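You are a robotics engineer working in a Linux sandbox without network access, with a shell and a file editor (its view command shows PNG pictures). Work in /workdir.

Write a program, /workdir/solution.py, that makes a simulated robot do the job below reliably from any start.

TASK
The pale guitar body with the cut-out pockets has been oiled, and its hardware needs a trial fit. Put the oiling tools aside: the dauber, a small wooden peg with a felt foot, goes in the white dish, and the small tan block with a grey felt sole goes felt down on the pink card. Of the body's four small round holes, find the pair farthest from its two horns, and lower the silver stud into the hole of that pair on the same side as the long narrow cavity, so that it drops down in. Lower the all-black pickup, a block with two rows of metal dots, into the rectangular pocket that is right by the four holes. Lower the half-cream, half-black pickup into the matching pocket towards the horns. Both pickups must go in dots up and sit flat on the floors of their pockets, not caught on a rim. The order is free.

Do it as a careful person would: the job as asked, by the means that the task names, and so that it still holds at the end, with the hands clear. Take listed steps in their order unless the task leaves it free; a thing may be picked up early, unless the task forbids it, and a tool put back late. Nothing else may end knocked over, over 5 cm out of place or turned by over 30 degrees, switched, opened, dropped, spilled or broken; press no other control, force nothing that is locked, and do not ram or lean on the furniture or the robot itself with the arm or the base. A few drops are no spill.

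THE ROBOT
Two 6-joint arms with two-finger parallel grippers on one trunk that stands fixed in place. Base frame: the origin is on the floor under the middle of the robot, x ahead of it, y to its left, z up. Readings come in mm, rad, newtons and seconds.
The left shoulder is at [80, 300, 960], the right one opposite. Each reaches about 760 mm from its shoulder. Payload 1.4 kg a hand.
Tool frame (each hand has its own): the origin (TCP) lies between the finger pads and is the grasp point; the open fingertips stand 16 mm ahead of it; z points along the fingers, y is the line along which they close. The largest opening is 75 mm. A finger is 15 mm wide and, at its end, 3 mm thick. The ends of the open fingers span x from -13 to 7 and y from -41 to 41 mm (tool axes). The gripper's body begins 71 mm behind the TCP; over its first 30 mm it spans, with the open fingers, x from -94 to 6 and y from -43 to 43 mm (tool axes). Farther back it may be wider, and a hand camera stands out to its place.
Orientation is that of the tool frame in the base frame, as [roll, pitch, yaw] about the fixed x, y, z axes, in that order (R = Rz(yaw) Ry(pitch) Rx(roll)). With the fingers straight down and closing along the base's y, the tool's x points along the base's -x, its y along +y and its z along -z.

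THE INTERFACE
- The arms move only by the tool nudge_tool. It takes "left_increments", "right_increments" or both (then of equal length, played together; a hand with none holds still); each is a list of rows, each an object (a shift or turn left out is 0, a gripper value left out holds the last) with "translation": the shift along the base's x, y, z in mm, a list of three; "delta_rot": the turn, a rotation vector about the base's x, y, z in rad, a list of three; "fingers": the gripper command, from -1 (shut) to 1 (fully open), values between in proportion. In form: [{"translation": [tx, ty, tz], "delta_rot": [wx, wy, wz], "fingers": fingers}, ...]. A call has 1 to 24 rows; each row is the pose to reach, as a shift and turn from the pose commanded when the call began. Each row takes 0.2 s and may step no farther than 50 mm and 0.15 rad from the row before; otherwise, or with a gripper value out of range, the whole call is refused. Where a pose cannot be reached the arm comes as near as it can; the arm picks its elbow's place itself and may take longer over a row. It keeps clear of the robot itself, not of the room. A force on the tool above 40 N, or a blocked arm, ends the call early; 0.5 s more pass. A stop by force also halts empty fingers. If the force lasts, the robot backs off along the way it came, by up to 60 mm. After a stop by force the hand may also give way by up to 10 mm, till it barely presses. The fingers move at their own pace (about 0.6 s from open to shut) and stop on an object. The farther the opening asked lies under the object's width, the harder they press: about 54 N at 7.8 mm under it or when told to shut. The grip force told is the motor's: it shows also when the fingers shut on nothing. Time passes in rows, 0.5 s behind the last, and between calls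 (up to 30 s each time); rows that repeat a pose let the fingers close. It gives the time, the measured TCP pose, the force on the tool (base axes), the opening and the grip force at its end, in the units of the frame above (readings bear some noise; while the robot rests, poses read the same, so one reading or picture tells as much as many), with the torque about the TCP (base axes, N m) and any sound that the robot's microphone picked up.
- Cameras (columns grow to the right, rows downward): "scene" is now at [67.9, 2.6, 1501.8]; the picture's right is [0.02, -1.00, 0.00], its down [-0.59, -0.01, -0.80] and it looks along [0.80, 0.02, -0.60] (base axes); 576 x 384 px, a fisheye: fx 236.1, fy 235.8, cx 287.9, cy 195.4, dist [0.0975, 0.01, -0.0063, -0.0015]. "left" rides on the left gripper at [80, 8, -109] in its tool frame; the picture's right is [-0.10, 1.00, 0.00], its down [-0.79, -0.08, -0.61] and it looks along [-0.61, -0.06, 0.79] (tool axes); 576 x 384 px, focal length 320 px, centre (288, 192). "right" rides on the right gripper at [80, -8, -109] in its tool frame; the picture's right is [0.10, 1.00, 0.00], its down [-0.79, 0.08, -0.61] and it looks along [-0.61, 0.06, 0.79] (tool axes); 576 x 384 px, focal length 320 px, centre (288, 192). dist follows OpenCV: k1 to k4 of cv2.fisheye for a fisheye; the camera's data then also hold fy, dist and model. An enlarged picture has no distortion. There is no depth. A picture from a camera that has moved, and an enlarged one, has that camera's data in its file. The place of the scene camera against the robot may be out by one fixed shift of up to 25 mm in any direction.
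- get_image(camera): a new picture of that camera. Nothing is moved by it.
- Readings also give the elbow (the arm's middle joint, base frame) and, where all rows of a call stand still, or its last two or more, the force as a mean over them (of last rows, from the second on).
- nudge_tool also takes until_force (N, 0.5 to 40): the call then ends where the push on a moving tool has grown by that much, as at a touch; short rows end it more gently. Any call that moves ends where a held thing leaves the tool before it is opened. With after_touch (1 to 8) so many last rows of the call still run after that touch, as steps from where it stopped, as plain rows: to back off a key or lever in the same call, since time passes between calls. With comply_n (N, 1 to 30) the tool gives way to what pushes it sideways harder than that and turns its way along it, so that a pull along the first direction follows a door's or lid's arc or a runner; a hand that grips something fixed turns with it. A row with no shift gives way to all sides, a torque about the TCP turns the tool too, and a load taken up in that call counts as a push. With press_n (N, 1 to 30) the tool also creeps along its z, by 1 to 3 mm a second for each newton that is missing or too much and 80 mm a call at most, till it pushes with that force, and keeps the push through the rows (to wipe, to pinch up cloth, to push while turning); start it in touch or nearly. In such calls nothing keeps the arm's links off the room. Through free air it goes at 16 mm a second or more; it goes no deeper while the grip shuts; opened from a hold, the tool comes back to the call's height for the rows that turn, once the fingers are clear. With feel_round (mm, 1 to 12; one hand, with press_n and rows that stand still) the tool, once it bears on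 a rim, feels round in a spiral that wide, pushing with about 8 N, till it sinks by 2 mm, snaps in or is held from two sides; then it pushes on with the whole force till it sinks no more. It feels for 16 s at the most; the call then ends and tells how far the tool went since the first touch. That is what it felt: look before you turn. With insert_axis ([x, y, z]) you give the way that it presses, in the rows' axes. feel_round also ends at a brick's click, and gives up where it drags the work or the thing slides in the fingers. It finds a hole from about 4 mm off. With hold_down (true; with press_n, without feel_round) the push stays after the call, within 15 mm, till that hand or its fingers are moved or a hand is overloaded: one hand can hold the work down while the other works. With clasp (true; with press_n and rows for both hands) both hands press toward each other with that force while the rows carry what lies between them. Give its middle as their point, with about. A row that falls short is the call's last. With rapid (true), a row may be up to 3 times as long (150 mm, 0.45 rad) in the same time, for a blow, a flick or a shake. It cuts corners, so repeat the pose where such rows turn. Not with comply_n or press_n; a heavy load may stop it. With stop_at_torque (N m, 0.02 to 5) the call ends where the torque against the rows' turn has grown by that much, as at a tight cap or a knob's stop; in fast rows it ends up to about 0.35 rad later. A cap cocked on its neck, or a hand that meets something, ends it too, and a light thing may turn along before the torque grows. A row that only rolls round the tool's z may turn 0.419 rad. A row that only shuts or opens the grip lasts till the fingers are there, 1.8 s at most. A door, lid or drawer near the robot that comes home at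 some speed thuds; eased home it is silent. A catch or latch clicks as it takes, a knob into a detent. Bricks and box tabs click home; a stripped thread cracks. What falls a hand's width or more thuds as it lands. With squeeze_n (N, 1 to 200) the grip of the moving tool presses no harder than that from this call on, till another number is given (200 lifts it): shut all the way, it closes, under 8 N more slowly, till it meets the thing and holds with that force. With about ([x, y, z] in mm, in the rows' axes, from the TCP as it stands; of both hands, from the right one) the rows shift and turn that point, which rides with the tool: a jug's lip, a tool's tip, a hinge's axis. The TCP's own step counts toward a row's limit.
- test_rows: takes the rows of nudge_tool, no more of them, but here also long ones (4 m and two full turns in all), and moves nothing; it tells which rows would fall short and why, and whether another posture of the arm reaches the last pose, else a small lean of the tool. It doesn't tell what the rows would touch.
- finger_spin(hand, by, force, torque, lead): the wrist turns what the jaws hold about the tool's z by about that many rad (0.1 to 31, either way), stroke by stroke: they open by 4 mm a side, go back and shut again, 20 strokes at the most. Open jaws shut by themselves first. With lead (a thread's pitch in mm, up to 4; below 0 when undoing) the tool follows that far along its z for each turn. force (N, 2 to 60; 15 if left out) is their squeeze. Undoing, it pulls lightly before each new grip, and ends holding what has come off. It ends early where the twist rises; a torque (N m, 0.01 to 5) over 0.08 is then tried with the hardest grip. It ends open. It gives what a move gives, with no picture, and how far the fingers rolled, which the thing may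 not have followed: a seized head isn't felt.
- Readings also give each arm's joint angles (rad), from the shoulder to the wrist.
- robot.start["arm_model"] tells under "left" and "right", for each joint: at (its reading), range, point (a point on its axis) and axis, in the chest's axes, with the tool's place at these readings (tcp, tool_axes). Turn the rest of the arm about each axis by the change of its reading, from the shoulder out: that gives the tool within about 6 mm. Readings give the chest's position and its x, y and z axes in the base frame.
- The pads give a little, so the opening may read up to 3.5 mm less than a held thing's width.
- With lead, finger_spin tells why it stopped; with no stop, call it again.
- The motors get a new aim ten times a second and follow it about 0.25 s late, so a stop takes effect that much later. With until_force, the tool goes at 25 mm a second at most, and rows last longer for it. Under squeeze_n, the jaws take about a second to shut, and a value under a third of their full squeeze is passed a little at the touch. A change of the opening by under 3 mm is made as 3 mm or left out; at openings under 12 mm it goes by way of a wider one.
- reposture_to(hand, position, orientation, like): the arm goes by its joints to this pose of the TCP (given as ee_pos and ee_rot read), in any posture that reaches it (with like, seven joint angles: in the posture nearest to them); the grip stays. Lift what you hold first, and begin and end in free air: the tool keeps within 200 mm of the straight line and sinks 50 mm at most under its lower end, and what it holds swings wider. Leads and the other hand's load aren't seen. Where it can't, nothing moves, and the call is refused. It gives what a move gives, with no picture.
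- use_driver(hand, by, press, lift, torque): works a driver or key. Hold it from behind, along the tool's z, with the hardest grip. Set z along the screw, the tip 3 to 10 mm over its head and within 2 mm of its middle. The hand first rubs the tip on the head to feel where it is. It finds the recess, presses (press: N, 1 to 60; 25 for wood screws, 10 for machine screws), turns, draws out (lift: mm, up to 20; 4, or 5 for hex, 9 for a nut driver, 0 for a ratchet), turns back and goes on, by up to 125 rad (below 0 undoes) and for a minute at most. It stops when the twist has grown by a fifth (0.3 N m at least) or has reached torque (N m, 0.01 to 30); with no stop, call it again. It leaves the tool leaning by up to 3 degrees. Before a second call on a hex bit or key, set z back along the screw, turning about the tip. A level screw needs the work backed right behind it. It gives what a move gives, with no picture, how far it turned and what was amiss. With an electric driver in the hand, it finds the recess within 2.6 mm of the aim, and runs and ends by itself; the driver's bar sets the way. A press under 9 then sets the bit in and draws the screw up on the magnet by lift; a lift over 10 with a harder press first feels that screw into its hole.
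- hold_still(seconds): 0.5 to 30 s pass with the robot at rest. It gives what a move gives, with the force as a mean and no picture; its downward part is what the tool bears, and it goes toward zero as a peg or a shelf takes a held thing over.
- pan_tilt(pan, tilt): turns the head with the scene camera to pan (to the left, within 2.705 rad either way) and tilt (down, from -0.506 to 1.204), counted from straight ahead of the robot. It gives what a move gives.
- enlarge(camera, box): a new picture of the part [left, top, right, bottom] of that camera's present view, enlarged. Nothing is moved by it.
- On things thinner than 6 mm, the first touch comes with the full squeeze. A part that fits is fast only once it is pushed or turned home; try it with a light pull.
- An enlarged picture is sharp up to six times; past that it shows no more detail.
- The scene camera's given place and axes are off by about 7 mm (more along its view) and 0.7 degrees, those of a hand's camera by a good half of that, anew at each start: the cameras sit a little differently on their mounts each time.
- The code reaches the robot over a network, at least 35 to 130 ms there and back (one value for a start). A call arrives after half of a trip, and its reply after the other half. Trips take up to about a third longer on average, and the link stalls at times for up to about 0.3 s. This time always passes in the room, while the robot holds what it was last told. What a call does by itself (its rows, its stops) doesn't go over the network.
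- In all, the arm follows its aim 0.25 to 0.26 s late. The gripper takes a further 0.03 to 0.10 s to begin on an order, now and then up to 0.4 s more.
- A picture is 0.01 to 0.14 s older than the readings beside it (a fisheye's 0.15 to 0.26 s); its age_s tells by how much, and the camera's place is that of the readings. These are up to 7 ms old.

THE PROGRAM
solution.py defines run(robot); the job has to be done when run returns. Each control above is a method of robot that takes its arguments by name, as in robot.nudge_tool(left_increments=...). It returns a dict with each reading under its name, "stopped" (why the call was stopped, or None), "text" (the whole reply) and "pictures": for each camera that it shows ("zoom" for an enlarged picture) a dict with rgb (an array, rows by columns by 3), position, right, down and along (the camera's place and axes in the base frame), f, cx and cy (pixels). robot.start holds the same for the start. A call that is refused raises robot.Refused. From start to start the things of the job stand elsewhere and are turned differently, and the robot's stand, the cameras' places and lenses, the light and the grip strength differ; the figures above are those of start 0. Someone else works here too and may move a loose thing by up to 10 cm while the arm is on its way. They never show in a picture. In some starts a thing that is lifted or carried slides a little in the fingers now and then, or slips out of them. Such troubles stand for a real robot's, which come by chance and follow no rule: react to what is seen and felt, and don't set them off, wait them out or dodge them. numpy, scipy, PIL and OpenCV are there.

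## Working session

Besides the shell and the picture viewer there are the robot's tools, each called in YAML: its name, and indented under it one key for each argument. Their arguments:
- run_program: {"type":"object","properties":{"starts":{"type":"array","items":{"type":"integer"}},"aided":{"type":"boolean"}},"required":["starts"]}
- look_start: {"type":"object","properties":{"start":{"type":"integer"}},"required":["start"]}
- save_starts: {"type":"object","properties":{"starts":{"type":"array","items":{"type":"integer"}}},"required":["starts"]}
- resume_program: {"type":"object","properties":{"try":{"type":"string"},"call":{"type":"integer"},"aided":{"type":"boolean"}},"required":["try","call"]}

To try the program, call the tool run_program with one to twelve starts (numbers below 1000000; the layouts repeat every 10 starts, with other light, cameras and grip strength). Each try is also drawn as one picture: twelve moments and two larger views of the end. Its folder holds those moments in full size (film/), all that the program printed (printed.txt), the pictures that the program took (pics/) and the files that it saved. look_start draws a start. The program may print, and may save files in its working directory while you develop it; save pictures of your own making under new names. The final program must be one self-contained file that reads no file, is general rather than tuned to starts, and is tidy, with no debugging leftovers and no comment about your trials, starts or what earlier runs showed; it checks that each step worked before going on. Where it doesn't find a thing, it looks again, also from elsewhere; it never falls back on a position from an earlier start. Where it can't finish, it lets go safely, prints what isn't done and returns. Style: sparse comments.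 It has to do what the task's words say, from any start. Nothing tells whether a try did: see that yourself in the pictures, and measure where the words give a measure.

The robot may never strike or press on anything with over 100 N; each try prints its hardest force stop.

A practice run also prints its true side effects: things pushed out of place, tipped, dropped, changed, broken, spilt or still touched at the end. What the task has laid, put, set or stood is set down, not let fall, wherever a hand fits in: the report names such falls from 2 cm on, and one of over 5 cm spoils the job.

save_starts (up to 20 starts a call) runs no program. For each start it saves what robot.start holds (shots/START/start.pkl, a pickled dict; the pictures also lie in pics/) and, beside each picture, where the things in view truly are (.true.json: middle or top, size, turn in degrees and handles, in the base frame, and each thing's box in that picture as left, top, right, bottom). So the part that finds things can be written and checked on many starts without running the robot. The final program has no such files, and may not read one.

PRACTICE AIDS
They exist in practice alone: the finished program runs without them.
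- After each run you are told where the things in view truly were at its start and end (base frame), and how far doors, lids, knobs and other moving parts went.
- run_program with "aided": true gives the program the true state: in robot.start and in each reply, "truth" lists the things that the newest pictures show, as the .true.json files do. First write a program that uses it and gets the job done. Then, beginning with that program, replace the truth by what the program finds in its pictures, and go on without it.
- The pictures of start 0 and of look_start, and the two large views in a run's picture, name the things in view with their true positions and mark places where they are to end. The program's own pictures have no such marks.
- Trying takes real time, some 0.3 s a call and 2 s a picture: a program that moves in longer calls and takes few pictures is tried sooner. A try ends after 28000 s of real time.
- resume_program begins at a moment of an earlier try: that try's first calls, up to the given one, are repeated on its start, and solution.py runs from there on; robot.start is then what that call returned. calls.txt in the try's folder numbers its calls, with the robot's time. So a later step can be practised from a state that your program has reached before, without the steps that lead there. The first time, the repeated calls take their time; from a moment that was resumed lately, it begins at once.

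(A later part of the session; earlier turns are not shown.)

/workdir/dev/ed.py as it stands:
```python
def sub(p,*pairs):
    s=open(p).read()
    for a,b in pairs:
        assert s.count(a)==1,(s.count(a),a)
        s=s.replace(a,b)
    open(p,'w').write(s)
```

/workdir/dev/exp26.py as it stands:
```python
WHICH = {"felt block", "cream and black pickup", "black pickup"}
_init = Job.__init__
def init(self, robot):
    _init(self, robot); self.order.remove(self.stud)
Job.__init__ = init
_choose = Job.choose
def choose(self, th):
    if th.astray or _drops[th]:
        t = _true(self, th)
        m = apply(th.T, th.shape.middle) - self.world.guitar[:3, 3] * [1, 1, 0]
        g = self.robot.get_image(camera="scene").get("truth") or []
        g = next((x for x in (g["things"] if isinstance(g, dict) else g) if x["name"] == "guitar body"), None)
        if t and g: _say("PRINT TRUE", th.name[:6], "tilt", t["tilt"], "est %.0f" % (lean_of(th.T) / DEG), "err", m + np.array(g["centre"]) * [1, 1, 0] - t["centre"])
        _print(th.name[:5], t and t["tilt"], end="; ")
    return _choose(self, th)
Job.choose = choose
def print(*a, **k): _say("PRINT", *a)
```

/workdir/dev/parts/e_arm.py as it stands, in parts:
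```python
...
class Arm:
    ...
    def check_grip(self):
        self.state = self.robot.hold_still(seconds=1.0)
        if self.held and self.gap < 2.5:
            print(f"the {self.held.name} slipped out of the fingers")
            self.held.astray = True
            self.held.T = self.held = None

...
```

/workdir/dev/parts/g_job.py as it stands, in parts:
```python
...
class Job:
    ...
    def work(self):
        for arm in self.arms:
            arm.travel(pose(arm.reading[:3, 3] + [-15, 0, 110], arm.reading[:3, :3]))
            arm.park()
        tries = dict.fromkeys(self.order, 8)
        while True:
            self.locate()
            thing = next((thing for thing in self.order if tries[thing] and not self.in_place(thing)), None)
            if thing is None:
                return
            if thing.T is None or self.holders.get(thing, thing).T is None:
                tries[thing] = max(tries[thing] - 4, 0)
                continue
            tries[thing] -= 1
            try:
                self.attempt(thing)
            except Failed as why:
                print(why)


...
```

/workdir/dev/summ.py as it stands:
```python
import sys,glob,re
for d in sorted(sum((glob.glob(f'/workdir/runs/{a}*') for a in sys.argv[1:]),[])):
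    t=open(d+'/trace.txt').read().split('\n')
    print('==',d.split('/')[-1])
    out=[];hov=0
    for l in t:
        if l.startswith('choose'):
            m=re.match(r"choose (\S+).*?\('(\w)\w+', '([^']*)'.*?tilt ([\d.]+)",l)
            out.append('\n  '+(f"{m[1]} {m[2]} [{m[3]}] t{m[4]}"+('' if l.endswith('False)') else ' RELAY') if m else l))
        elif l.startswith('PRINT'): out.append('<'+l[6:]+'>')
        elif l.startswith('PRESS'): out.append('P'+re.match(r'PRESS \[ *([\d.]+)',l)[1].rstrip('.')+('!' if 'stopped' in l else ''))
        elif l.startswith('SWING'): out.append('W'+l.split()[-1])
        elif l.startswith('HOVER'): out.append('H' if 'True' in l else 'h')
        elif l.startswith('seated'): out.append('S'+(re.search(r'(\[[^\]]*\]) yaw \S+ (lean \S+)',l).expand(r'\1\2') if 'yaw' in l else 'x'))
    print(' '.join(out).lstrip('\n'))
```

run_program:
  starts: [200,203,207,208]
  aided: true

```text
start 200: the program ran to its end; ended at 681 s after 485 calls; force stops 0; side effects: none; picture: runs/059_start200/film.png
truly, at the start (base frame, mm): lower tailpiece hole top [572.0, 28.0, 916.0], turned -15.0 degrees; felt oil dauber middle [614.0, -163.0, 943.0], turned -90.0 degrees; white oil dish middle [670.0, -356.0, 918.0], turned 178.0 degrees; felt waxing block middle [580.0, 140.0, 958.0], turned -90.0 degrees; build card middle [491.0, 444.0, 901.0], turned -108.0 degrees; black pickup middle [562.0, 267.0, 910.0], turned 22.0 degrees; bridge pickup pocket top [613.0, -55.0, 924.0], turned -90.0 degrees; cream striped pickup middle [510.0, -270.0, 910.0], turned -90.0 degrees; neck pickup pocket top [614.0, -153.0, 924.0], turned -90.0 degrees; tool drawer middle [650.0, 370.0, 740.0], slid to 0.0 (shut 0.0, open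 360.0); hardware drawer middle [650.0, -410.0, 740.0], slid to 0.0 (shut 0.0, open 360.0); drilled stud holder middle [755.0, -400.0, 911.0], turned -108.0 degrees; guitar body middle [619.0, -56.0, 921.0], turned -90.0 degrees; clamp drawer middle [650.0, -20.0, 740.0], slid to 0.0 (shut 0.0, open 360.0)
truly, at the end (base frame, mm): lower tailpiece hole top [572.0, 28.0, 916.0], turned -15.0 degrees; felt oil dauber middle [675.0, -356.0, 936.0], turned -109.0 degrees; white oil dish middle [670.0, -356.0, 918.0], turned 178.0 degrees; felt waxing block middle [492.0, 444.0, 918.0], turned -109.0 degrees; build card middle [491.0, 444.0, 901.0], turned -108.0 degrees; black pickup middle [616.0, -55.0, 934.0], turned -88.0 degrees; bridge pickup pocket top [613.0, -55.0, 924.0], turned -90.0 degrees; cream striped pickup middle [618.0, -156.0, 934.0], turned -89.0 degrees; neck pickup pocket top [614.0, -153.0, 924.0], turned -90.0 degrees
truly, parts that move: tool drawer slides from 0 (shut) to 360 (open) mm: 0 at the start, 0 to 0 on the way, 0 at the end; hardware drawer slides from 0 (shut) to 360 (open) mm: 0 at the start, 0 to 0 on the way, 0 at the end; clamp drawer slides from 0 (shut) to 360 (open) mm: 0 at the start, 0 to 0 on the way, 0 at the end; maple board middle fret slides from 0 (shut) to 2 (open) mm: 0 at the start, 0 to 0 on the way, 0 at the end; rosewood board middle fret slides from 0 (shut) to 2 (open) mm: 0 at the start, 0 to 0 on the way, 0 at the end; bench scale tare button slides from 0 (shut) to 2 (open) mm: -0 at the start, -0 to -0 on the way, -0 at the end
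felt  0; cream 0; black 180; black 90; black 0; black 0;

start 203: the program ran to its end; ended at 841 s after 615 calls; force stops 0; side effects: none; picture: runs/059_start203/film.png
truly, at the start (base frame, mm): bridge stud middle [600.0, -200.0, 918.0], turned -90.0 degrees; lower tailpiece hole top [572.0, 78.0, 916.0], turned -15.0 degrees; felt oil dauber middle [614.0, -113.0, 943.0], turned -90.0 degrees; white oil dish middle [636.0, -332.0, 918.0], turned 49.0 degrees; felt waxing block middle [580.0, 190.0, 958.0], turned -90.0 degrees; build card middle [488.0, 367.0, 901.0], turned -72.0 degrees; bridge pickup pocket top [613.0, -5.0, 924.0], turned -90.0 degrees; cream striped pickup middle [510.0, -220.0, 910.0], turned -90.0 degrees; neck pickup pocket top [614.0, -103.0, 924.0], turned -90.0 degrees; hardware drawer middle [650.0, -360.0, 740.0], slid to 0.0 (shut 0.0, open 360.0); tool drawer middle [650.0, 420.0, 740.0], slid to 0.0 (shut 0.0, open 360.0); guitar body middle [619.0, -6.0, 921.0], turned -90.0 degrees; drilled stud holder middle [755.0, -350.0, 911.0], turned -108.0 degrees; clamp drawer middle [650.0, 30.0, 740.0], slid to 0.0 (shut 0.0, open 360.0)
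truly, at the end (base frame, mm): lower tailpiece hole top [572.0, 78.0, 916.0], turned -15.0 degrees; felt oil dauber middle [639.0, -332.0, 936.0], turned -112.0 degrees; white oil dish middle [636.0, -332.0, 918.0], turned 49.0 degrees; felt waxing block middle [477.0, 396.0, 918.0], turned -45.0 degrees; build card middle [477.0, 396.0, 901.0], turned -48.0 degrees; black pickup middle [614.0, -6.0, 934.0], turned 91.0 degrees; bridge pickup pocket top [613.0, -5.0, 924.0], turned -90.0 degrees; cream striped pickup middle [618.0, -104.0, 934.0], turned -89.0 degrees; neck pickup pocket top [614.0, -103.0, 924.0], turned -90.0 degrees
truly, parts that move: hardware drawer slides from 0 (shut) to 360 (open) mm: 0 at the start, 0 to 0 on the way, 0 at the end; tool drawer slides from 0 (shut) to 360 (open) mm: 0 at the start, 0 to 0 on the way, 0 at the end; clamp drawer slides from 0 (shut) to 360 (open) mm: 0 at the start, 0 to 0 on the way, 0 at the end; maple board middle fret slides from 0 (shut) to 2 (open) mm: 0 at the start, 0 to 0 on the way, 0 at the end; rosewood board middle fret slides from 0 (shut) to 2 (open) mm: 0 at the start, 0 to 0 on the way, 0 at the end; bench scale tare button slides from 0 (shut) to 2 (open) mm: -0 at the start, -0 to -0 on the way, -0 at the end
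felt  2; cream 0; black 180; black 180; black 90; black 90; black 90; black 0; black 0;

start 207: the program ran to its end; ended at 687 s after 537 calls; force stops 0; side effects: none; picture: runs/059_start207/film.png
truly, at the start (base frame, mm): bridge stud middle [550.0, -250.0, 918.0], turned -90.0 degrees; lower tailpiece hole top [522.0, 28.0, 916.0], turned -15.0 degrees; felt oil dauber middle [564.0, -163.0, 943.0], turned -90.0 degrees; white oil dish middle [497.0, -395.0, 918.0], turned -118.0 degrees; felt waxing block middle [530.0, 140.0, 958.0], turned -90.0 degrees; build card middle [482.0, 449.0, 901.0], turned 67.0 degrees; black pickup middle [612.0, 243.0, 910.0], turned 103.0 degrees; bridge pickup pocket top [563.0, -55.0, 924.0], turned -90.0 degrees; cream striped pickup middle [460.0, -270.0, 910.0], turned -90.0 degrees; neck pickup pocket top [564.0, -153.0, 924.0], turned -90.0 degrees; tool drawer middle [600.0, 370.0, 740.0], slid to 0.0 (shut 0.0, open 360.0); hardware drawer middle [600.0, -410.0, 740.0], slid to 0.0 (shut 0.0, open 360.0); guitar body middle [569.0, -56.0, 921.0], turned -90.0 degrees; drilled stud holder middle [705.0, -400.0, 911.0], turned -108.0 degrees; clamp drawer middle [600.0, -20.0, 740.0], slid to 0.0 (shut 0.0, open 360.0)
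truly, at the end (base frame, mm): lower tailpiece hole top [522.0, 29.0, 916.0], turned -15.0 degrees; felt oil dauber middle [499.0, -396.0, 936.0], turned -118.0 degrees; white oil dish middle [497.0, -395.0, 918.0], turned -118.0 degrees; felt waxing block middle [481.0, 448.0, 918.0], turned -112.0 degrees; build card middle [482.0, 449.0, 901.0], turned 67.0 degrees; black pickup middle [564.0, -55.0, 934.0], turned -89.0 degrees; bridge pickup pocket top [563.0, -55.0, 924.0], turned -90.0 degrees; cream striped pickup middle [571.0, -153.0, 934.0], turned -88.0 degrees; neck pickup pocket top [564.0, -152.0, 924.0], turned -90.0 degrees
truly, parts that move: tool drawer slides from 0 (shut) to 360 (open) mm: 0 at the start, 0 to 0 on the way, 0 at the end; hardware drawer slides from 0 (shut) to 360 (open) mm: 0 at the start, 0 to 0 on the way, 0 at the end; clamp drawer slides from 0 (shut) to 360 (open) mm: 0 at the start, 0 to 0 on the way, 0 at the end; maple board middle fret slides from 0 (shut) to 2 (open) mm: 0 at the start, 0 to 0 on the way, 0 at the end; bench scale tare button slides from 0 (shut) to 2 (open) mm: -0 at the start, -0 to -0 on the way, -0 at the end; rosewood board middle fret slides from 0 (shut) to 2 (open) mm: 0 at the start, 0 to 0 on the way, 0 at the end
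felt  0; cream 0; cream 0; black 90; black 90; black 0; black 0; black 0;

start 208: the program ran to its end; ended at 491 s after 370 calls; force stops 0; side effects: none; picture: runs/059_start208/film.png
truly, at the start (base frame, mm): bridge stud middle [550.0, -200.0, 918.0], turned -90.0 degrees; lower tailpiece hole top [522.0, 78.0, 916.0], turned -15.0 degrees; felt oil dauber middle [564.0, -113.0, 943.0], turned -90.0 degrees; felt waxing block middle [530.0, 190.0, 958.0], turned -90.0 degrees; build card middle [447.0, 302.0, 901.0], turned 76.0 degrees; black pickup middle [559.0, 351.0, 910.0], turned 31.0 degrees; bridge pickup pocket top [563.0, -5.0, 924.0], turned -90.0 degrees; cream striped pickup middle [460.0, -220.0, 910.0], turned -90.0 degrees; neck pickup pocket top [564.0, -103.0, 924.0], turned -90.0 degrees; hardware drawer middle [600.0, -360.0, 740.0], slid to 0.0 (shut 0.0, open 360.0); tool drawer middle [600.0, 420.0, 740.0], slid to 0.0 (shut 0.0, open 360.0); guitar body middle [569.0, -6.0, 921.0], turned -90.0 degrees; drilled stud holder middle [705.0, -350.0, 911.0], turned -108.0 degrees; clamp drawer middle [600.0, 30.0, 740.0], slid to 0.0 (shut 0.0, open 360.0)
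truly, at the end (base frame, mm): lower tailpiece hole top [522.0, 78.0, 916.0], turned -15.0 degrees; felt oil dauber middle [585.0, -448.0, 936.0], turned -125.0 degrees; white oil dish middle [584.0, -450.0, 918.0], turned 3.0 degrees; felt waxing block middle [448.0, 303.0, 918.0], turned -104.0 degrees; build card middle [448.0, 303.0, 901.0], turned 76.0 degrees; black pickup middle [565.0, -5.0, 934.0], turned 91.0 degrees; bridge pickup pocket top [563.0, -5.0, 924.0], turned -90.0 degrees; cream striped pickup middle [567.0, -103.0, 934.0], turned -89.0 degrees; neck pickup pocket top [564.0, -103.0, 924.0], turned -90.0 degrees; wooden mallet middle [712.0, 555.0, 930.0], turned 88.0 degrees
truly, parts that move: hardware drawer slides from 0 (shut) to 360 (open) mm: 0 at the start, 0 to 0 on the way, 0 at the end; tool drawer slides from 0 (shut) to 360 (open) mm: 0 at the start, 0 to 0 on the way, 0 at the end; clamp drawer slides from 0 (shut) to 360 (open) mm: 0 at the start, 0 to 0 on the way, 0 at the end; maple board middle fret slides from 0 (shut) to 2 (open) mm: 0 at the start, 0 to 0 on the way, 0 at the end; rosewood board middle fret slides from 0 (shut) to 2 (open) mm: 0 at the start, 0 to 0 on the way, 0 at the end; bench scale tare button slides from 0 (shut) to 2 (open) mm: -0 at the start, -0 to -0 on the way, -0 at the end
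felt  0; cream 0; black 0; black 0;
```

```bash
cd /workdir/dev; python3 summ.py 059 | sed 's/  */ /g; s/ slipped out of the fingers/ SLIP/g; s/<DROP> <the [a-z ]*SLIP>/DROP/; s/yaw [-0-9.]* //g'
```

```text
== 059_start200
 dauber r [0.2 0.2] t47.5 
 felt l [0.1 0.2] t37.5 DROP <FALLEN felt b [-52.3 352.6 -23.9] lean 0.3 True > 
 felt l [0.3 0.5] t30.0 
 cream r [0.1 0.1] t42.5 DROP <FALLEN cream [ -87.1 -188.9 -42. ] lean 0.0 False > 
 cream r [0.4 0.4] t42.5 H S[ -4. -99.5 -16.7]lean 0.8 
 black l [0.5 0.3] t37.5 RELAY DROP <FALLEN black [-57. 327.2 -22.8] lean 178.4 True > 
 black l [1.6 0.0] t40.0 <LAY [-133.9 348.1 -21.4] head 63.1 tilt 50.0 roll 0.0 > <FALLEN black [-133.1 351. -24.5] lean 90.4 True > 
 black l [0.3 0.0] t5.1 <LAY [-41.6 352.6 -18.7] head -1.7 tilt 55.0 roll 0.0 > <FALLEN black [-27. 355.3 -42. ] lean 0.0 False > 
 black l [0.5 0.6] t30.0 RELAY 
 black r [0.3 0.3] t50.0 H S[ -5.1 1.4 -16.8]lean 0.6 <Everything is in place.>
== 059_start203
 dauber r [0.1 0.1] t45.0 
 felt l [0.0 0.0] t32.5 DROP <FALLEN felt b [-85.2 311.2 -42. ] lean 0.0 False > 
 felt l [0.3 0.3] t30.0 
 cream r [0.2 0.2] t45.0 DROP <FALLEN cream [ -93.6 -184.9 -42. ] lean 0.0 False > 
 cream r [0.8 0.8] t45.0 H S[ -4.8 -97.4 -16.6]lean 0.6 
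 black l [0.6 0.7] t52.5 DROP <FALLEN black [ 28.7 309.7 -23.1] lean 178.8 True > 
 black l [1.1 0.0] t40.0 <LAY [-53.7 294.1 -22.1] head -66.8 tilt 40.0 roll -0.0 > <FALLEN black [-51.2 290.1 -22.8] lean 178.4 True > 
 black l [1.2 0.0] t50.0 <LAY [-123.9 244.2 -15.6] head 81.6 tilt 30.0 roll 0.0 > <FALLEN black [-121.9 247.9 -24.8] lean 89.8 True > 
 black l [0.0 0.0] t10.0 <LAY [-78.4 313.2 -16.3] head 1.0 tilt 15.0 roll 0.0 > <FALLEN black [-76. 323.8 -25.2] lean 89.2 True > 
 black l [0.0 0.0] t15.0 <LAY [-127.1 266.3 -18.6] head -5.2 tilt 15.0 roll 0.0 > <FALLEN black [-121.9 278.4 -24.9] lean 89.7 True > 
 black l [0.3 0.0] t15.0 <LAY [ -9. 335.8 -22.2] head 3.3 tilt 50.0 roll 0.0 > <FALLEN black [ 9.6 338.5 -42. ] lean 0.0 False > 
 black l [0.5 0.6] t37.5 RELAY 
 black r [0.7 0.8] t55.0 H S[ -5.5 0.3 -17.7]lean 0.4 <Everything is in place.>
== 059_start207
 dauber r [0.0 0.0] t35.0 
 felt l [0.0 0.2] t30.0 DROP <FALLEN felt b [-28.9 279.6 -42. ] lean 0.0 False > 
 felt l [0.3 0.5] t30.0 
 cream r [0.0 0.0] t35.0 DROP <FALLEN cream [ -71. -167.2 -42. ] lean 0.0 False > 
 cream r [1.6 0.0] t35.0 <DRAG [-23. -19. 0.] > 
 cream r [0.9 0.3] t35.0 H S[ -1.6 -97.2 -16.4]lean 0.8 
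 black l [0.1 0.3] t35.0 RELAY DROP <FALLEN black [ 2.8 235.4 -24.7] lean 90.1 True > 
 black l [0.2 0.0] t40.0 <LAY [-134.2 343.6 -20.3] head -4.8 tilt 40.0 roll -0.0 > <FALLEN black [-130.4 336.5 -24.9] lean 90.1 True > 
 black l [0.3 0.0] t15.0 <LAY [ 9.1 367.3 -22.1] head -0.9 tilt 50.0 roll -0.0 > <FALLEN black [ 25.3 369.7 -42. ] lean 0.0 False > 
 black l [0.5 0.6] t32.5 RELAY 
 black r [0.1 0.2] t45.0 <the black pickup is not where it was> 
 black r [0.9 1.0] t52.5 H S[ -4.5 0.9 -17.8]lean 0.5 <Everything is in place.>
== 059_start208
 dauber r [0.0 0.0] t35.0 
 felt l [0.0 0.0] t30.0 DROP <FALLEN felt b [-89.9 281.2 -42. ] lean 0.0 False > 
 felt l [0.3 0.3] t30.0 
 cream r [0.0 0.1] t35.0 DROP <FALLEN cream [ -78.1 -216.4 -42. ] lean 0.0 False > 
 cream r [0.3 0.4] t35.0 H S[ -5. -96.6 -16.5]lean 0.7 
 black l [0.7 0.3] t47.5 DROP <FALLEN black [ 20.7 208.7 -0. ] lean 0.0 False > 
 black l [0.6 0.6] t47.5 <the black pickup is not where it was> 
 black l [0.8 0.9] t47.5 H S[ -4.1 1.9 -17.7]lean 0.9 <Everything is in place.>
```

```bash
cd /workdir/dev; awk '/^choose cream/{n++} n==3' ../runs/059_start207/trace.txt | sed '/^choose black/,$d' | grep -v "^    send\|guitar True\|^TRUE" | cut -c1-190 | head -40; grep -h -B6 "not where it was" ../runs/059_start20[78]/trace.txt ../runs/058*/trace.txt | grep -v "^    send" | cut -c1-200
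```

```text
choose cream and black pickup ('right', '0.9 0.3', '[ -98.9 -206.6  -17.6] head 72.2 tilt 35.0 roll -0.0', '[ -9.4 -97.2  18.4] head 0.4 tilt 35.0 roll -0.0', False)
  thing cream and black pickup #91 share 0.96 hits 536 moved(cam) [0.7 1.2 0.4] [ 0.2  0.2 -0. ] [ -97.6 -200.   -42. ] yaw 72.4 lean 0.0 True 
  thing cream and black pickup #92 share 0.92 hits 867 moved(cam) [-0.2  0.3 -0.7] [ 0.  -0.1  0.1] [ -97.5 -200.3  -42. ] yaw 72.3 lean 0.0 True 
  thing cream and black pickup #93 share 0.95 hits 999 moved(cam) [-0.2  0.   0.4] [0.  0.1 0.1] [ -97.4 -200.2  -42. ] yaw 72.4 lean 0.0 True 
take ok
  held #94 share 0.96 hits 718 moved(cam) [ 0.2 -0.2  0. ] [-0.  -0.   0.4] [-12.5 -95.9  11. ] yaw 0.2 lean 0.9 pad in thing [-0.3 -0.  18.9] 
LOOK cream  along -9.44 across 1.17 over 10.71 rot [ 0.3  1.2 -0.2] elev 27 slide [ 0.2  0.1  0.2 -0.2  0.   0.3]
  held #96 share 0.96 hits 766 moved(cam) [ 0.2 -0.3 -0.1] [ 0.  -0.   0.4] [ -8.4 -97.3   4.3] yaw 0.5 lean 0.4 pad in thing [-0.2 -0.  18.9] 
LOOK cream  along -4.66 across 0.20 over 4.34 rot [-0.1  0.3  0.1] elev 26 slide [ 0.3  0.   0.1 -0.2  0.   0.3]
  held #98 share 0.96 hits 753 moved(cam) [ 0.2 -0.3 -0. ] [-0.   0.   0.4] [ -5.8 -98.    4.3] yaw 0.4 lean 0.2 pad in thing [-0.2 -0.  18.9] 
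LOOK cream  along -1.92 across -0.95 over 4.20 rot [-0.1  0.2  0. ] elev 26 slide [ 0.2  0.   0.1 -0.3  0.   0.3]
  held #100 share 0.95 hits 758 moved(cam) [ 0.2 -0.3 -0. ] [-0.  -0.   0.4] [ -5.9 -97.3   2.4] yaw 0.4 lean 0.4 pad in thing [-0.2 -0.  18.9] 
LOOK cream  along -1.82 across -0.35 over 2.24 rot [-0.1  0.4 -0. ] elev 26 slide [ 0.2  0.   0.1 -0.2  0.   0.3]
  held #102 share 0.96 hits 755 moved(cam) [ 0.2 -0.3 -0.1] [-0.   0.1  0.5] [ -3.  -97.6   2.6] yaw 0.4 lean 0.3 pad in thing [-0.1 -0.  18.9] 
LOOK cream  along 0.92 across 0.32 over 2.60 rot [0.  0.3 0.1] elev 26 slide [ 0.3  0.   0.1 -0.4 -0.   0.4]
HOVER True 
  held #104 share 0.97 hits 775 moved(cam) [ 0.1 -0.3  0.1] [-0.  -0.   0.3] [ -1.4 -96.8  -4.1] yaw 0.6 lean 0.2 pad in thing [-0.3 -0.  19. ] 
LOOK cream  along 3.15 across 0.11 over -4.31 rot [-0.2 -0.1  0.2] elev 25 slide [ 0.2  0.   0.3 -0.2 -0.   0.3]
insert_pickup ok
seated cream and black pickup #107 share 0.97 hits 561 moved(cam) [ 0.1  0.2 -0.2] [-0.  -0.1  0. ] [ -1.6 -97.2 -16.4] yaw 0.9 lean 0.8
put ok
survey #108 share 1.00 hits 1312 moved(cam) [ 0. -0.  0.] [ 0. -0. -0.] [568.4 -75.2 942. ] 
inspect dauber #109 share 0.91 hits 100 moved(cam) [ 0. -0.  0.] [-0.  0. -0.] [ -73.9 -339.3  -38.5] yaw -28.0 lean 0.0
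inspect felt block #110 share 0.92 hits 156 moved(cam) [ 0. -0.  0.] [0. 0. 0.] [-80.7 506.5 -40. ] yaw 67.2 lean 0.0
inspect cream and black pickup #111 share 0.92 hits 241 moved(cam) [-0.2 -0.2  0.2] [0.  0.1 0.1] [ -1.4 -97.  -16.4] yaw 0.8 lean 0.8
inspect black pickup #112 share 0.73 hits 211 moved(cam) [ 0.  0. -0.] [-0.  0.  0.] [ 46.6 298.9 -42. ] yaw 12.1 lean 0.0
inspect stud #113 share 0.82 hits 65 moved(cam) [ 0. -0.  0.] [-0.  0. -0.] [ -21.7 -193.8  -42. ] yaw 0.0 lean 0.0
inspect white dish #114 share 0.91 hits 179 moved(cam) [ 0. -0.  0.] [-0. -0.  0.] [ -76.8 -338.1  -42.1] yaw 0.0 lean 0.0
inspect pink card #115 share 1.00 hits 247 moved(cam) [-0.  0.  0.] [-0.  0.  0.] [-80.6 506.9 -42. ] yaw 66.0 lean 0.0
inspect pink card #169 share 1.00 hits 247 moved(cam) [-0. -0.  0.] [-0.  0.  0.] [-80.6 506.9 -42. ] yaw 66.0 lean 0.0
choose black pickup ('right', '0.1 0.2', '[-51.2 106.2  23.4] head 40.5 tilt 45.0 roll -0.0', '[-11.4   1.2  17.4] head 0.5 tilt 45.0 roll -0.0', False)
  guitar True #170 share 0.95 hits 254 moved(cam) [0.6 1.5 1. ] [-0.2  0.   0.2] tool [-68.4  91.   78.6] head 40.9 tilt 44.4 roll -0.5
  thing black pickup #171 share 0.10 hits 89 moved(cam) [-11.    2.5   5.6] [-0.4 -3.5 -0.1] [-46.6 110.1   0. ] yaw 40.5 lean 0.0 False 
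take the black pickup is not where it was
PRINT the black pickup is not where it was
--
inspect white dish #110 share 0.91 hits 170 moved(cam) [-0. -0.  0.] [-0. -0.  0.] [   9.1 -443.3  -42.1] yaw -1.0 lean 0.0
inspect pink card #111 share 1.00 hits 264 moved(cam) [-0.  0.  0.] [-0. -0. -0.] [-117.2  311.5  -42.1] yaw 74.9 lean 0.0
choose black pickup ('left', '0.6 0.6', '[ 15.5 212.2  23.1] head -33.6 tilt 47.5 roll -0.0', '[-11.6   1.2  17.1] head 0.5 tilt 47.5 roll -0.0', False)
  guitar True #112 share 0.97 hits 425 moved(cam) [-0.4  0.1  1.2] [-0.1 -0.1  0.1] tool [ -5.8 228.4  78.6] head -33.2 tilt 48.0 roll -0.3
  thing black pickup #113 share 0.13 hits 112 moved(cam) [15.8 16.1 12.8] [-2.8  2.9  1.9] [ 20.7 208.7  -0. ] yaw 146.4 lean 0.0 False 
take the black pickup is not where it was
PRINT the black pickup is not where it was
--
  guitar True #31 share 1.00 hits 280 moved(cam) [-0.3 -1.9  1.4] [0.3 0.3 0.3] tool [-55.5 201.3  85.4] head -0.8 tilt 30.3 roll -0.5
  thing felt block #32 share 0.87 hits 310 moved(cam) [-0.8  0.2 -0.3] [ 0.  -0.3  0.1] [-35.7 196.8   0. ] yaw 88.9 lean 0.0 True 
  thing felt block #33 share 0.15 hits 53 moved(cam) [-7.1 10.6  9.2] [-2.2 -0.4 -0.9] [-35.7 196.8   0. ] yaw 88.9 lean 0.0 False 
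take the felt block is not where it was
PRINT the felt block is not where it was
```

```bash
cd /workdir/dev; python3 - <<'E'
from ed import sub
sub('parts/g_job.py',("dict.fromkeys(self.order, 8)","dict.fromkeys(self.order, 12)"))
s=open('exp26.py').read()
s=s.replace('WHICH = {"felt block", "cream and black pickup", "black pickup"}','WHICH = {"dauber", "stud"}').replace('; self.order.remove(self.stud)','')
open('exp27.py','w').write(s)
E
cat parts/*.py tracer.py drop.py exp27.py > ../solution.py
```

```text
(no output)
```

run_program:
  starts: [201,203,207,206]
  aided: true

```text
start 201: the program ran to its end; ended at 1005 s after 774 calls; force stops 0; side effects: none; picture: runs/060_start201/film.png
truly, at the start (base frame, mm): bridge stud middle [550.0, -250.0, 918.0], turned -90.0 degrees; lower tailpiece hole top [522.0, 28.0, 916.0], turned -15.0 degrees; felt oil dauber middle [564.0, -163.0, 943.0], turned -90.0 degrees; felt waxing block middle [530.0, 140.0, 958.0], turned -90.0 degrees; build card middle [460.0, 447.0, 901.0], turned 138.0 degrees; black pickup middle [567.0, 328.0, 910.0], turned -121.0 degrees; bridge pickup pocket top [563.0, -55.0, 924.0], turned -90.0 degrees; cream striped pickup middle [460.0, -270.0, 910.0], turned -90.0 degrees; neck pickup pocket top [564.0, -153.0, 924.0], turned -90.0 degrees; tool drawer middle [600.0, 370.0, 740.0], slid to 0.0 (shut 0.0, open 360.0); hardware drawer middle [600.0, -410.0, 740.0], slid to 0.0 (shut 0.0, open 360.0); guitar body middle [569.0, -56.0, 921.0], turned -90.0 degrees; drilled stud holder middle [705.0, -400.0, 911.0], turned -108.0 degrees; clamp drawer middle [600.0, -20.0, 740.0], slid to 0.0 (shut 0.0, open 360.0)
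truly, at the end (base frame, mm): bridge stud middle [522.0, 28.0, 934.0], turned -61.0 degrees; lower tailpiece hole top [522.0, 28.0, 916.0], turned -15.0 degrees; felt oil dauber middle [560.0, -316.0, 912.0], turned 176.0 degrees; white oil dish middle [501.0, -419.0, 918.0], turned 48.0 degrees; felt waxing block middle [460.0, 446.0, 918.0], turned -42.0 degrees; build card middle [461.0, 448.0, 901.0], turned 138.0 degrees; black pickup middle [563.0, -55.0, 934.0], turned -89.0 degrees; bridge pickup pocket top [563.0, -55.0, 924.0], turned -90.0 degrees; cream striped pickup middle [567.0, -154.0, 934.0], turned -89.0 degrees; neck pickup pocket top [564.0, -153.0, 924.0], turned -90.0 degrees
truly, parts that move: tool drawer slides from 0 (shut) to 360 (open) mm: 0 at the start, 0 to 0 on the way, 0 at the end; hardware drawer slides from 0 (shut) to 360 (open) mm: 0 at the start, 0 to 0 on the way, 0 at the end; clamp drawer slides from 0 (shut) to 360 (open) mm: 0 at the start, 0 to 0 on the way, 0 at the end; maple board middle fret slides from 0 (shut) to 2 (open) mm: 0 at the start, 0 to 0 on the way, 0 at the end; bench scale tare button slides from 0 (shut) to 2 (open) mm: -0 at the start, -0 to -0 on the way, -0 at the end; rosewood board middle fret slides from 0 (shut) to 2 (open) mm: 0 at the start, 0 to 0 on the way, 0 at the end
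daube 96; daube 96; daube 96; daube 96; daube 96; daube 96; daube 96; stud 0; stud 0;

start 203: the program ran to its end; ended at 800 s after 740 calls; force stops 0; side effects: none; picture: runs/060_start203/film.png
truly, at the start (base frame, mm): bridge stud middle [600.0, -200.0, 918.0], turned -90.0 degrees; lower tailpiece hole top [572.0, 78.0, 916.0], turned -15.0 degrees; felt oil dauber middle [614.0, -113.0, 943.0], turned -90.0 degrees; white oil dish middle [636.0, -332.0, 918.0], turned 49.0 degrees; felt waxing block middle [580.0, 190.0, 958.0], turned -90.0 degrees; build card middle [488.0, 367.0, 901.0], turned -72.0 degrees; bridge pickup pocket top [613.0, -5.0, 924.0], turned -90.0 degrees; cream striped pickup middle [510.0, -220.0, 910.0], turned -90.0 degrees; neck pickup pocket top [614.0, -103.0, 924.0], turned -90.0 degrees; hardware drawer middle [650.0, -360.0, 740.0], slid to 0.0 (shut 0.0, open 360.0); tool drawer middle [650.0, 420.0, 740.0], slid to 0.0 (shut 0.0, open 360.0); guitar body middle [619.0, -6.0, 921.0], turned -90.0 degrees; drilled stud holder middle [755.0, -350.0, 911.0], turned -108.0 degrees; clamp drawer middle [650.0, 30.0, 740.0], slid to 0.0 (shut 0.0, open 360.0)
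truly, at the end (base frame, mm): lower tailpiece hole top [572.0, 78.0, 916.0], turned -15.0 degrees; felt oil dauber middle [639.0, -333.0, 936.0], turned 166.0 degrees; white oil dish middle [636.0, -332.0, 918.0], turned 49.0 degrees; felt waxing block middle [489.0, 366.0, 918.0], turned -72.0 degrees; build card middle [488.0, 367.0, 901.0], turned -72.0 degrees; black pickup middle [612.0, -5.0, 934.0], turned 92.0 degrees; bridge pickup pocket top [613.0, -5.0, 924.0], turned -90.0 degrees; cream striped pickup middle [614.0, -104.0, 934.0], turned -89.0 degrees; neck pickup pocket top [614.0, -103.0, 924.0], turned -90.0 degrees
truly, parts that move: hardware drawer slides from 0 (shut) to 360 (open) mm: 0 at the start, 0 to 0 on the way, 0 at the end; tool drawer slides from 0 (shut) to 360 (open) mm: 0 at the start, 0 to 0 on the way, 0 at the end; clamp drawer slides from 0 (shut) to 360 (open) mm: 0 at the start, 0 to 0 on the way, 0 at the end; maple board middle fret slides from 0 (shut) to 2 (open) mm: 0 at the start, 0 to 0 on the way, 0 at the end; rosewood board middle fret slides from 0 (shut) to 2 (open) mm: 0 at the start, 0 to 0 on the way, 0 at the end; bench scale tare button slides from 0 (shut) to 2 (open) mm: -0 at the start, -0 to -0 on the way, -0 at the end
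daube 96; daube 96; daube 96; daube 96; daube 96; daube 96; daube 0; stud 86; stud 86; stud 86; stud 86; stud 86; stud 86; stud 86; stud 86; stud 86; stud 86; stud 86;

start 207: the program ran to its end; ended at 1030 s after 794 calls; force stops 0; side effects: none; picture: runs/060_start207/film.png
truly, at the start (base frame, mm): bridge stud middle [550.0, -250.0, 918.0], turned -90.0 degrees; lower tailpiece hole top [522.0, 28.0, 916.0], turned -15.0 degrees; felt oil dauber middle [564.0, -163.0, 943.0], turned -90.0 degrees; white oil dish middle [497.0, -395.0, 918.0], turned -118.0 degrees; felt waxing block middle [530.0, 140.0, 958.0], turned -90.0 degrees; build card middle [482.0, 449.0, 901.0], turned 67.0 degrees; black pickup middle [612.0, 243.0, 910.0], turned 103.0 degrees; bridge pickup pocket top [563.0, -55.0, 924.0], turned -90.0 degrees; cream striped pickup middle [460.0, -270.0, 910.0], turned -90.0 degrees; neck pickup pocket top [564.0, -153.0, 924.0], turned -90.0 degrees; tool drawer middle [600.0, 370.0, 740.0], slid to 0.0 (shut 0.0, open 360.0); hardware drawer middle [600.0, -410.0, 740.0], slid to 0.0 (shut 0.0, open 360.0); guitar body middle [569.0, -56.0, 921.0], turned -90.0 degrees; drilled stud holder middle [705.0, -400.0, 911.0], turned -108.0 degrees; clamp drawer middle [600.0, -20.0, 740.0], slid to 0.0 (shut 0.0, open 360.0)
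truly, at the end (base frame, mm): bridge stud middle [522.0, 28.0, 935.0], turned -13.0 degrees; lower tailpiece hole top [522.0, 28.0, 916.0], turned -15.0 degrees; felt oil dauber middle [566.0, -242.0, 918.0], turned 56.0 degrees; white oil dish middle [497.0, -395.0, 918.0], turned -118.0 degrees; felt waxing block middle [484.0, 448.0, 918.0], turned -113.0 degrees; build card middle [482.0, 449.0, 901.0], turned 67.0 degrees; black pickup middle [561.0, -55.0, 934.0], turned 91.0 degrees; bridge pickup pocket top [563.0, -55.0, 924.0], turned -90.0 degrees; cream striped pickup middle [565.0, -153.0, 934.0], turned -88.0 degrees; neck pickup pocket top [564.0, -153.0, 924.0], turned -90.0 degrees
truly, parts that move: tool drawer slides from 0 (shut) to 360 (open) mm: 0 at the start, 0 to 0 on the way, 0 at the end; hardware drawer slides from 0 (shut) to 360 (open) mm: 0 at the start, 0 to 0 on the way, 0 at the end; clamp drawer slides from 0 (shut) to 360 (open) mm: 0 at the start, 0 to 0 on the way, 0 at the end; bench scale tare button slides from 0 (shut) to 2 (open) mm: -0 at the start, -0 to -0 on the way, -0 at the end; rosewood board middle fret slides from 0 (shut) to 2 (open) mm: 0 at the start, 0 to 0 on the way, 0 at the end
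daube 110; daube 110; daube 110; daube 110; stud 0; stud 0;

start 206: the program ran to its end; ended at 789 s after 821 calls; force stops 0; side effects: none; picture: runs/060_start206/film.png
truly, at the start (base frame, mm): bridge stud middle [600.0, -300.0, 918.0], turned -90.0 degrees; lower tailpiece hole top [572.0, -22.0, 916.0], turned -15.0 degrees; felt oil dauber middle [614.0, -213.0, 943.0], turned -90.0 degrees; felt waxing block middle [580.0, 90.0, 958.0], turned -90.0 degrees; build card middle [633.0, 349.0, 901.0], turned 88.0 degrees; black pickup middle [686.0, 230.0, 910.0], turned -19.0 degrees; bridge pickup pocket top [613.0, -105.0, 924.0], turned -90.0 degrees; neck pickup pocket top [614.0, -203.0, 924.0], turned -90.0 degrees; tool drawer middle [650.0, 320.0, 740.0], slid to 0.0 (shut 0.0, open 360.0); hardware drawer middle [650.0, -460.0, 740.0], slid to 0.0 (shut 0.0, open 360.0); guitar body middle [619.0, -106.0, 921.0], turned -90.0 degrees; clamp drawer middle [650.0, -70.0, 740.0], slid to 0.0 (shut 0.0, open 360.0); drilled stud holder middle [755.0, -450.0, 911.0], turned -108.0 degrees; wooden mallet middle [762.0, 455.0, 930.0], turned 88.0 degrees
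truly, at the end (base frame, mm): bridge stud middle [590.0, -102.0, 962.0], turned -70.0 degrees; lower tailpiece hole top [572.0, -22.0, 916.0], turned -15.0 degrees; felt oil dauber middle [734.0, -382.0, 912.0], turned 174.0 degrees; white oil dish middle [636.0, -383.0, 918.0], turned -77.0 degrees; felt waxing block middle [633.0, 349.0, 918.0], turned -92.0 degrees; build card middle [633.0, 349.0, 901.0], turned 88.0 degrees; black pickup middle [616.0, -106.0, 934.0], turned -89.0 degrees; bridge pickup pocket top [613.0, -105.0, 924.0], turned -90.0 degrees; cream striped pickup middle [616.0, -206.0, 934.0], turned -89.0 degrees; neck pickup pocket top [614.0, -203.0, 924.0], turned -90.0 degrees
truly, parts that move: tool drawer slides from 0 (shut) to 360 (open) mm: 0 at the start, 0 to 0 on the way, 0 at the end; hardware drawer slides from 0 (shut) to 360 (open) mm: 0 at the start, 0 to 0 on the way, 0 at the end; clamp drawer slides from 0 (shut) to 360 (open) mm: 0 at the start, 0 to 0 on the way, 0 at the end; bench scale tare button slides from 0 (shut) to 2 (open) mm: -0 at the start, -0 to -0 on the way, -0 at the end; rosewood board middle fret slides from 0 (shut) to 2 (open) mm: 0 at the start, 0 to 0 on the way, 0 at the end
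daube 96; daube 96; daube 96; daube 96; daube 96; daube 96; daube 96; daube 96; daube 96; daube 96; daube 96; stud 0; stud 0; stud 0;
```

```bash
cd /workdir/dev; cat > s2.sh <<'E'
python3 summ.py "$@" | sed 's/  */ /g; s/ slipped out of the fingers/ SLIP/g; s/<DROP> <the [a-z ]*SLIP>/DROP/; s/ roll [-0-9.]*//g' | cut -c1-330 | uniq -c | sed 's/^ *1 //'
E
bash s2.sh 060 | grep -v "^ *felt\|^ *cream\|^ *black"
```

```text
== 060_start201
 dauber r [0.0 0.0] t30.0 DROP <FALLEN dauber False True > <FALLEN dauber False True > <FALLEN dauber False True > <the dauber is not to be seen> <FALLEN dauber False True > <FALLEN dauber False True > <FALLEN dauber [ -11.2 -249.2 -24.8] yaw 117.1 lean 98.1 True > 
 dauber r [0.4 0.0] t25.0 <LAY [-137. -287.4 -17.6] head 56.1 tilt 35.0 > <FALLEN dauber [-141.4 -284.8 -27.2] yaw 146.0 lean 95.7 True > 
 dauber r [0.2 0.0] t10.0 <LAY [ -39.8 -286.6 -19.5] head 57.8 tilt 15.0 > <FALLEN dauber [ -29.9 -284.3 -28.3] yaw 147.4 lean 92.6 True > 
 dauber r [0.5 0.0] t25.1 <LAY [ 27.3 -331.2 -20.2] head -11.2 tilt 50.0 > <FALLEN dauber [ 30.4 -363.7 -25.1] yaw 166.4 lean 97.9 True > 
 dauber r [1.6 0.0] t30.9 <LAY [ 27.8 -260.1 -20.1] head -3.8 tilt 50.0 > <FALLEN dauber [ 26.6 -291.5 -25.6] yaw 173.7 lean 97.4 True > 
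 dauber r [1.6 0.0] t30.8 <LAY [ 27.2 -355. -20.1] head -13.6 tilt 50.0 > <FALLEN dauber [ 27.2 -387.7 -25.8] yaw 164.9 lean 97.1 True > 
 dauber r [1.6 0.0] t35.6 <LAY [ 27.7 -283.8 -20. ] head -6.3 tilt 50.0 > <FALLEN dauber [ 29. -315.3 -25.5] yaw 173.3 lean 97.4 True > 
 dauber r [1.6 0.0] t30.8 <LAY [ -20.2 -259.6 -20.1] head -4.2 tilt 50.0 > <FALLEN dauber [ -16.6 -290.9 -25.2] yaw 173.8 lean 97.7 True > 
 stud r [0.1 0.1] t40.0 DROP <FALLEN stud [-18.5 -54.9 -0. ] yaw -1.3 lean 0.0 False > 
 stud r [0.4 0.4] t40.0 H P8 P11 
 stud l [0.0 0.0] t37.5 P10 P12 S[-46.8 85. -24.9]lean 0.4 <Not in place: dauber>
== 060_start203
 dauber r [0.1 0.1] t45.0 DROP <FALLEN dauber [ 46.2 -257.4 -24.9] yaw 74.1 lean 98.0 True > 
 dauber r [2.3 0.0] t45.0 <LAY [-135.7 -423.6 -19. ] head -82.6 tilt 50.0 > <FALLEN dauber [-130.5 -441.6 -25.1] yaw 6.2 lean 97.8 True > 
 dauber r [0.2 0.0] t20.0 <LAY [-136.9 -385.8 -20. ] head 53.5 tilt 30.0 > <FALLEN dauber [-140.2 -391. -28.3] yaw 143.3 lean 92.5 True > 
 dauber r [0.3 0.0] t15.2 <LAY [ -68.9 -429.4 -20.8] head -15.3 tilt 50.0 > <FALLEN dauber [ -69.7 -459.2 -25.3] yaw 162.1 lean 97.6 True > 
 dauber r [1.6 0.0] t30.9 <LAY [-140.8 -428. -20.1] head -17.5 tilt 50.0 > <FALLEN dauber [-141.4 -459.2 -25.1] yaw 161.5 lean 97.7 True > 
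 dauber r [1.2 0.0] t16.8 <LAY [-139.6 -333.4 -20.9] head -5.2 tilt 50.0 > <FALLEN dauber [-113.9 -365.5 -25. ] yaw 178.3 lean 97.9 True > 
 dauber r [2.6 0.0] t40.0 <LAY [-140.9 -428. -18.6] head -17.5 tilt 50.0 > <FALLEN dauber [-137.6 -429.6 -42. ] yaw 4.9 lean 0.0 False > 
 dauber r [0.4 0.4] t42.5 
 stud r [0.4 0.5] t55.0 DROP <FALLEN stud [-39.1 32. 5.1] yaw -159.1 lean 87.6 True > 
     10  choose stud no arm can right the stud <no arm can right the stud> 
 choose stud no arm can right the stud <no arm can right the stud> <Not in place: stud>
== 060_start206
 dauber r [0.1 0.1] t40.0 DROP <FALLEN dauber [ 98. -306.2 -27. ] yaw 154.6 lean 95.9 True > 
     11  choose dauber no arm can right the dauber <no arm can right the dauber> 
 stud r [0.1 0.1] t42.5 DROP <FALLEN stud False True > <FALLEN stud False True > <FALLEN stud False True > <the stud is not to be seen> <FALLEN stud False True > <FALLEN stud False True > <FALLEN stud False True > 
 stud r [1.3 0.4] t42.5 <the stud is not where it was> <FALLEN stud [279.6 468.2 -42. ] yaw -0.1 lean 0.0 True > 
 choose stud no arm can bring the stud to its place <no arm can bring the stud to its place> <FALLEN stud [279.7 468.3 -42. ] yaw -0.1 lean 0.0 True > 
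 choose stud no arm can bring the stud to its place <no arm can bring the stud to its place> <FALLEN stud False True > <FALLEN stud False True > <FALLEN stud False True > <the stud is not to be seen> <FALLEN stud False True > <FALLEN stud False True > <FALLEN stud False True > <Not in place: dauber, stud>
== 060_start207
 dauber r [0.0 0.0] t35.0 DROP <FALLEN dauber False True > <FALLEN dauber [ -38. -142.7 18.3] yaw 4.6 lean 113.8 True > 
 dauber r [0.5 0.0] t45.5 <the dauber is not where it was> <FALLEN dauber False True > <FALLEN dauber [ -38. -142.7 18.3] yaw 5.3 lean 113.8 True > 
 dauber r [0.5 0.0] t45.5 <the dauber is not where it was> <FALLEN dauber False True > <FALLEN dauber [ -38. -142.6 18.2] yaw 5.7 lean 113.7 True > 
 dauber r [0.5 0.0] t41.4 <the dauber is not where it was> <FALLEN dauber False True > <FALLEN dauber False True > <FALLEN dauber False True > <the dauber is not to be seen> <FALLEN dauber False True > <FALLEN dauber [ -38. -142.7 18.3] yaw 4.7 lean 113.8 True > 
 dauber r [0.6 0.0] t49.7 <the dauber is not where it was> <FALLEN dauber False True > <FALLEN dauber False True > <FALLEN dauber False True > <the dauber is not to be seen> <FALLEN dauber False True > <FALLEN dauber [ -38.1 -142.7 18.3] yaw 4.8 lean 113.8 True > 
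 stud r [0.1 0.1] t45.0 <the fingers do not get round the stud> <FALLEN dauber False True > <FALLEN dauber False True > <FALLEN dauber False True > 
 stud r [0.4 0.4] t45.0 DROP <FALLEN dauber False True > <FALLEN stud [ -19.9 -154.7 -31. ] yaw 3.8 lean 0.0 False > <FALLEN dauber [ -0.6 -156. -13. ] yaw -3.9 lean 110.2 True > 
 stud r [1.0 0.7] t45.0 H P8 P11 <FALLEN dauber [ -6. -156. -10.9] yaw 1.6 lean 112.5 True > 
 stud l [0.0 0.0] t37.5 P10 P12 S[-46.9 84.8 -24.8]lean 0.8 <FALLEN dauber [ -6.2 -156.1 -10.9] yaw 1.5 lean 112.5 True > <Not in place: dauber>
```

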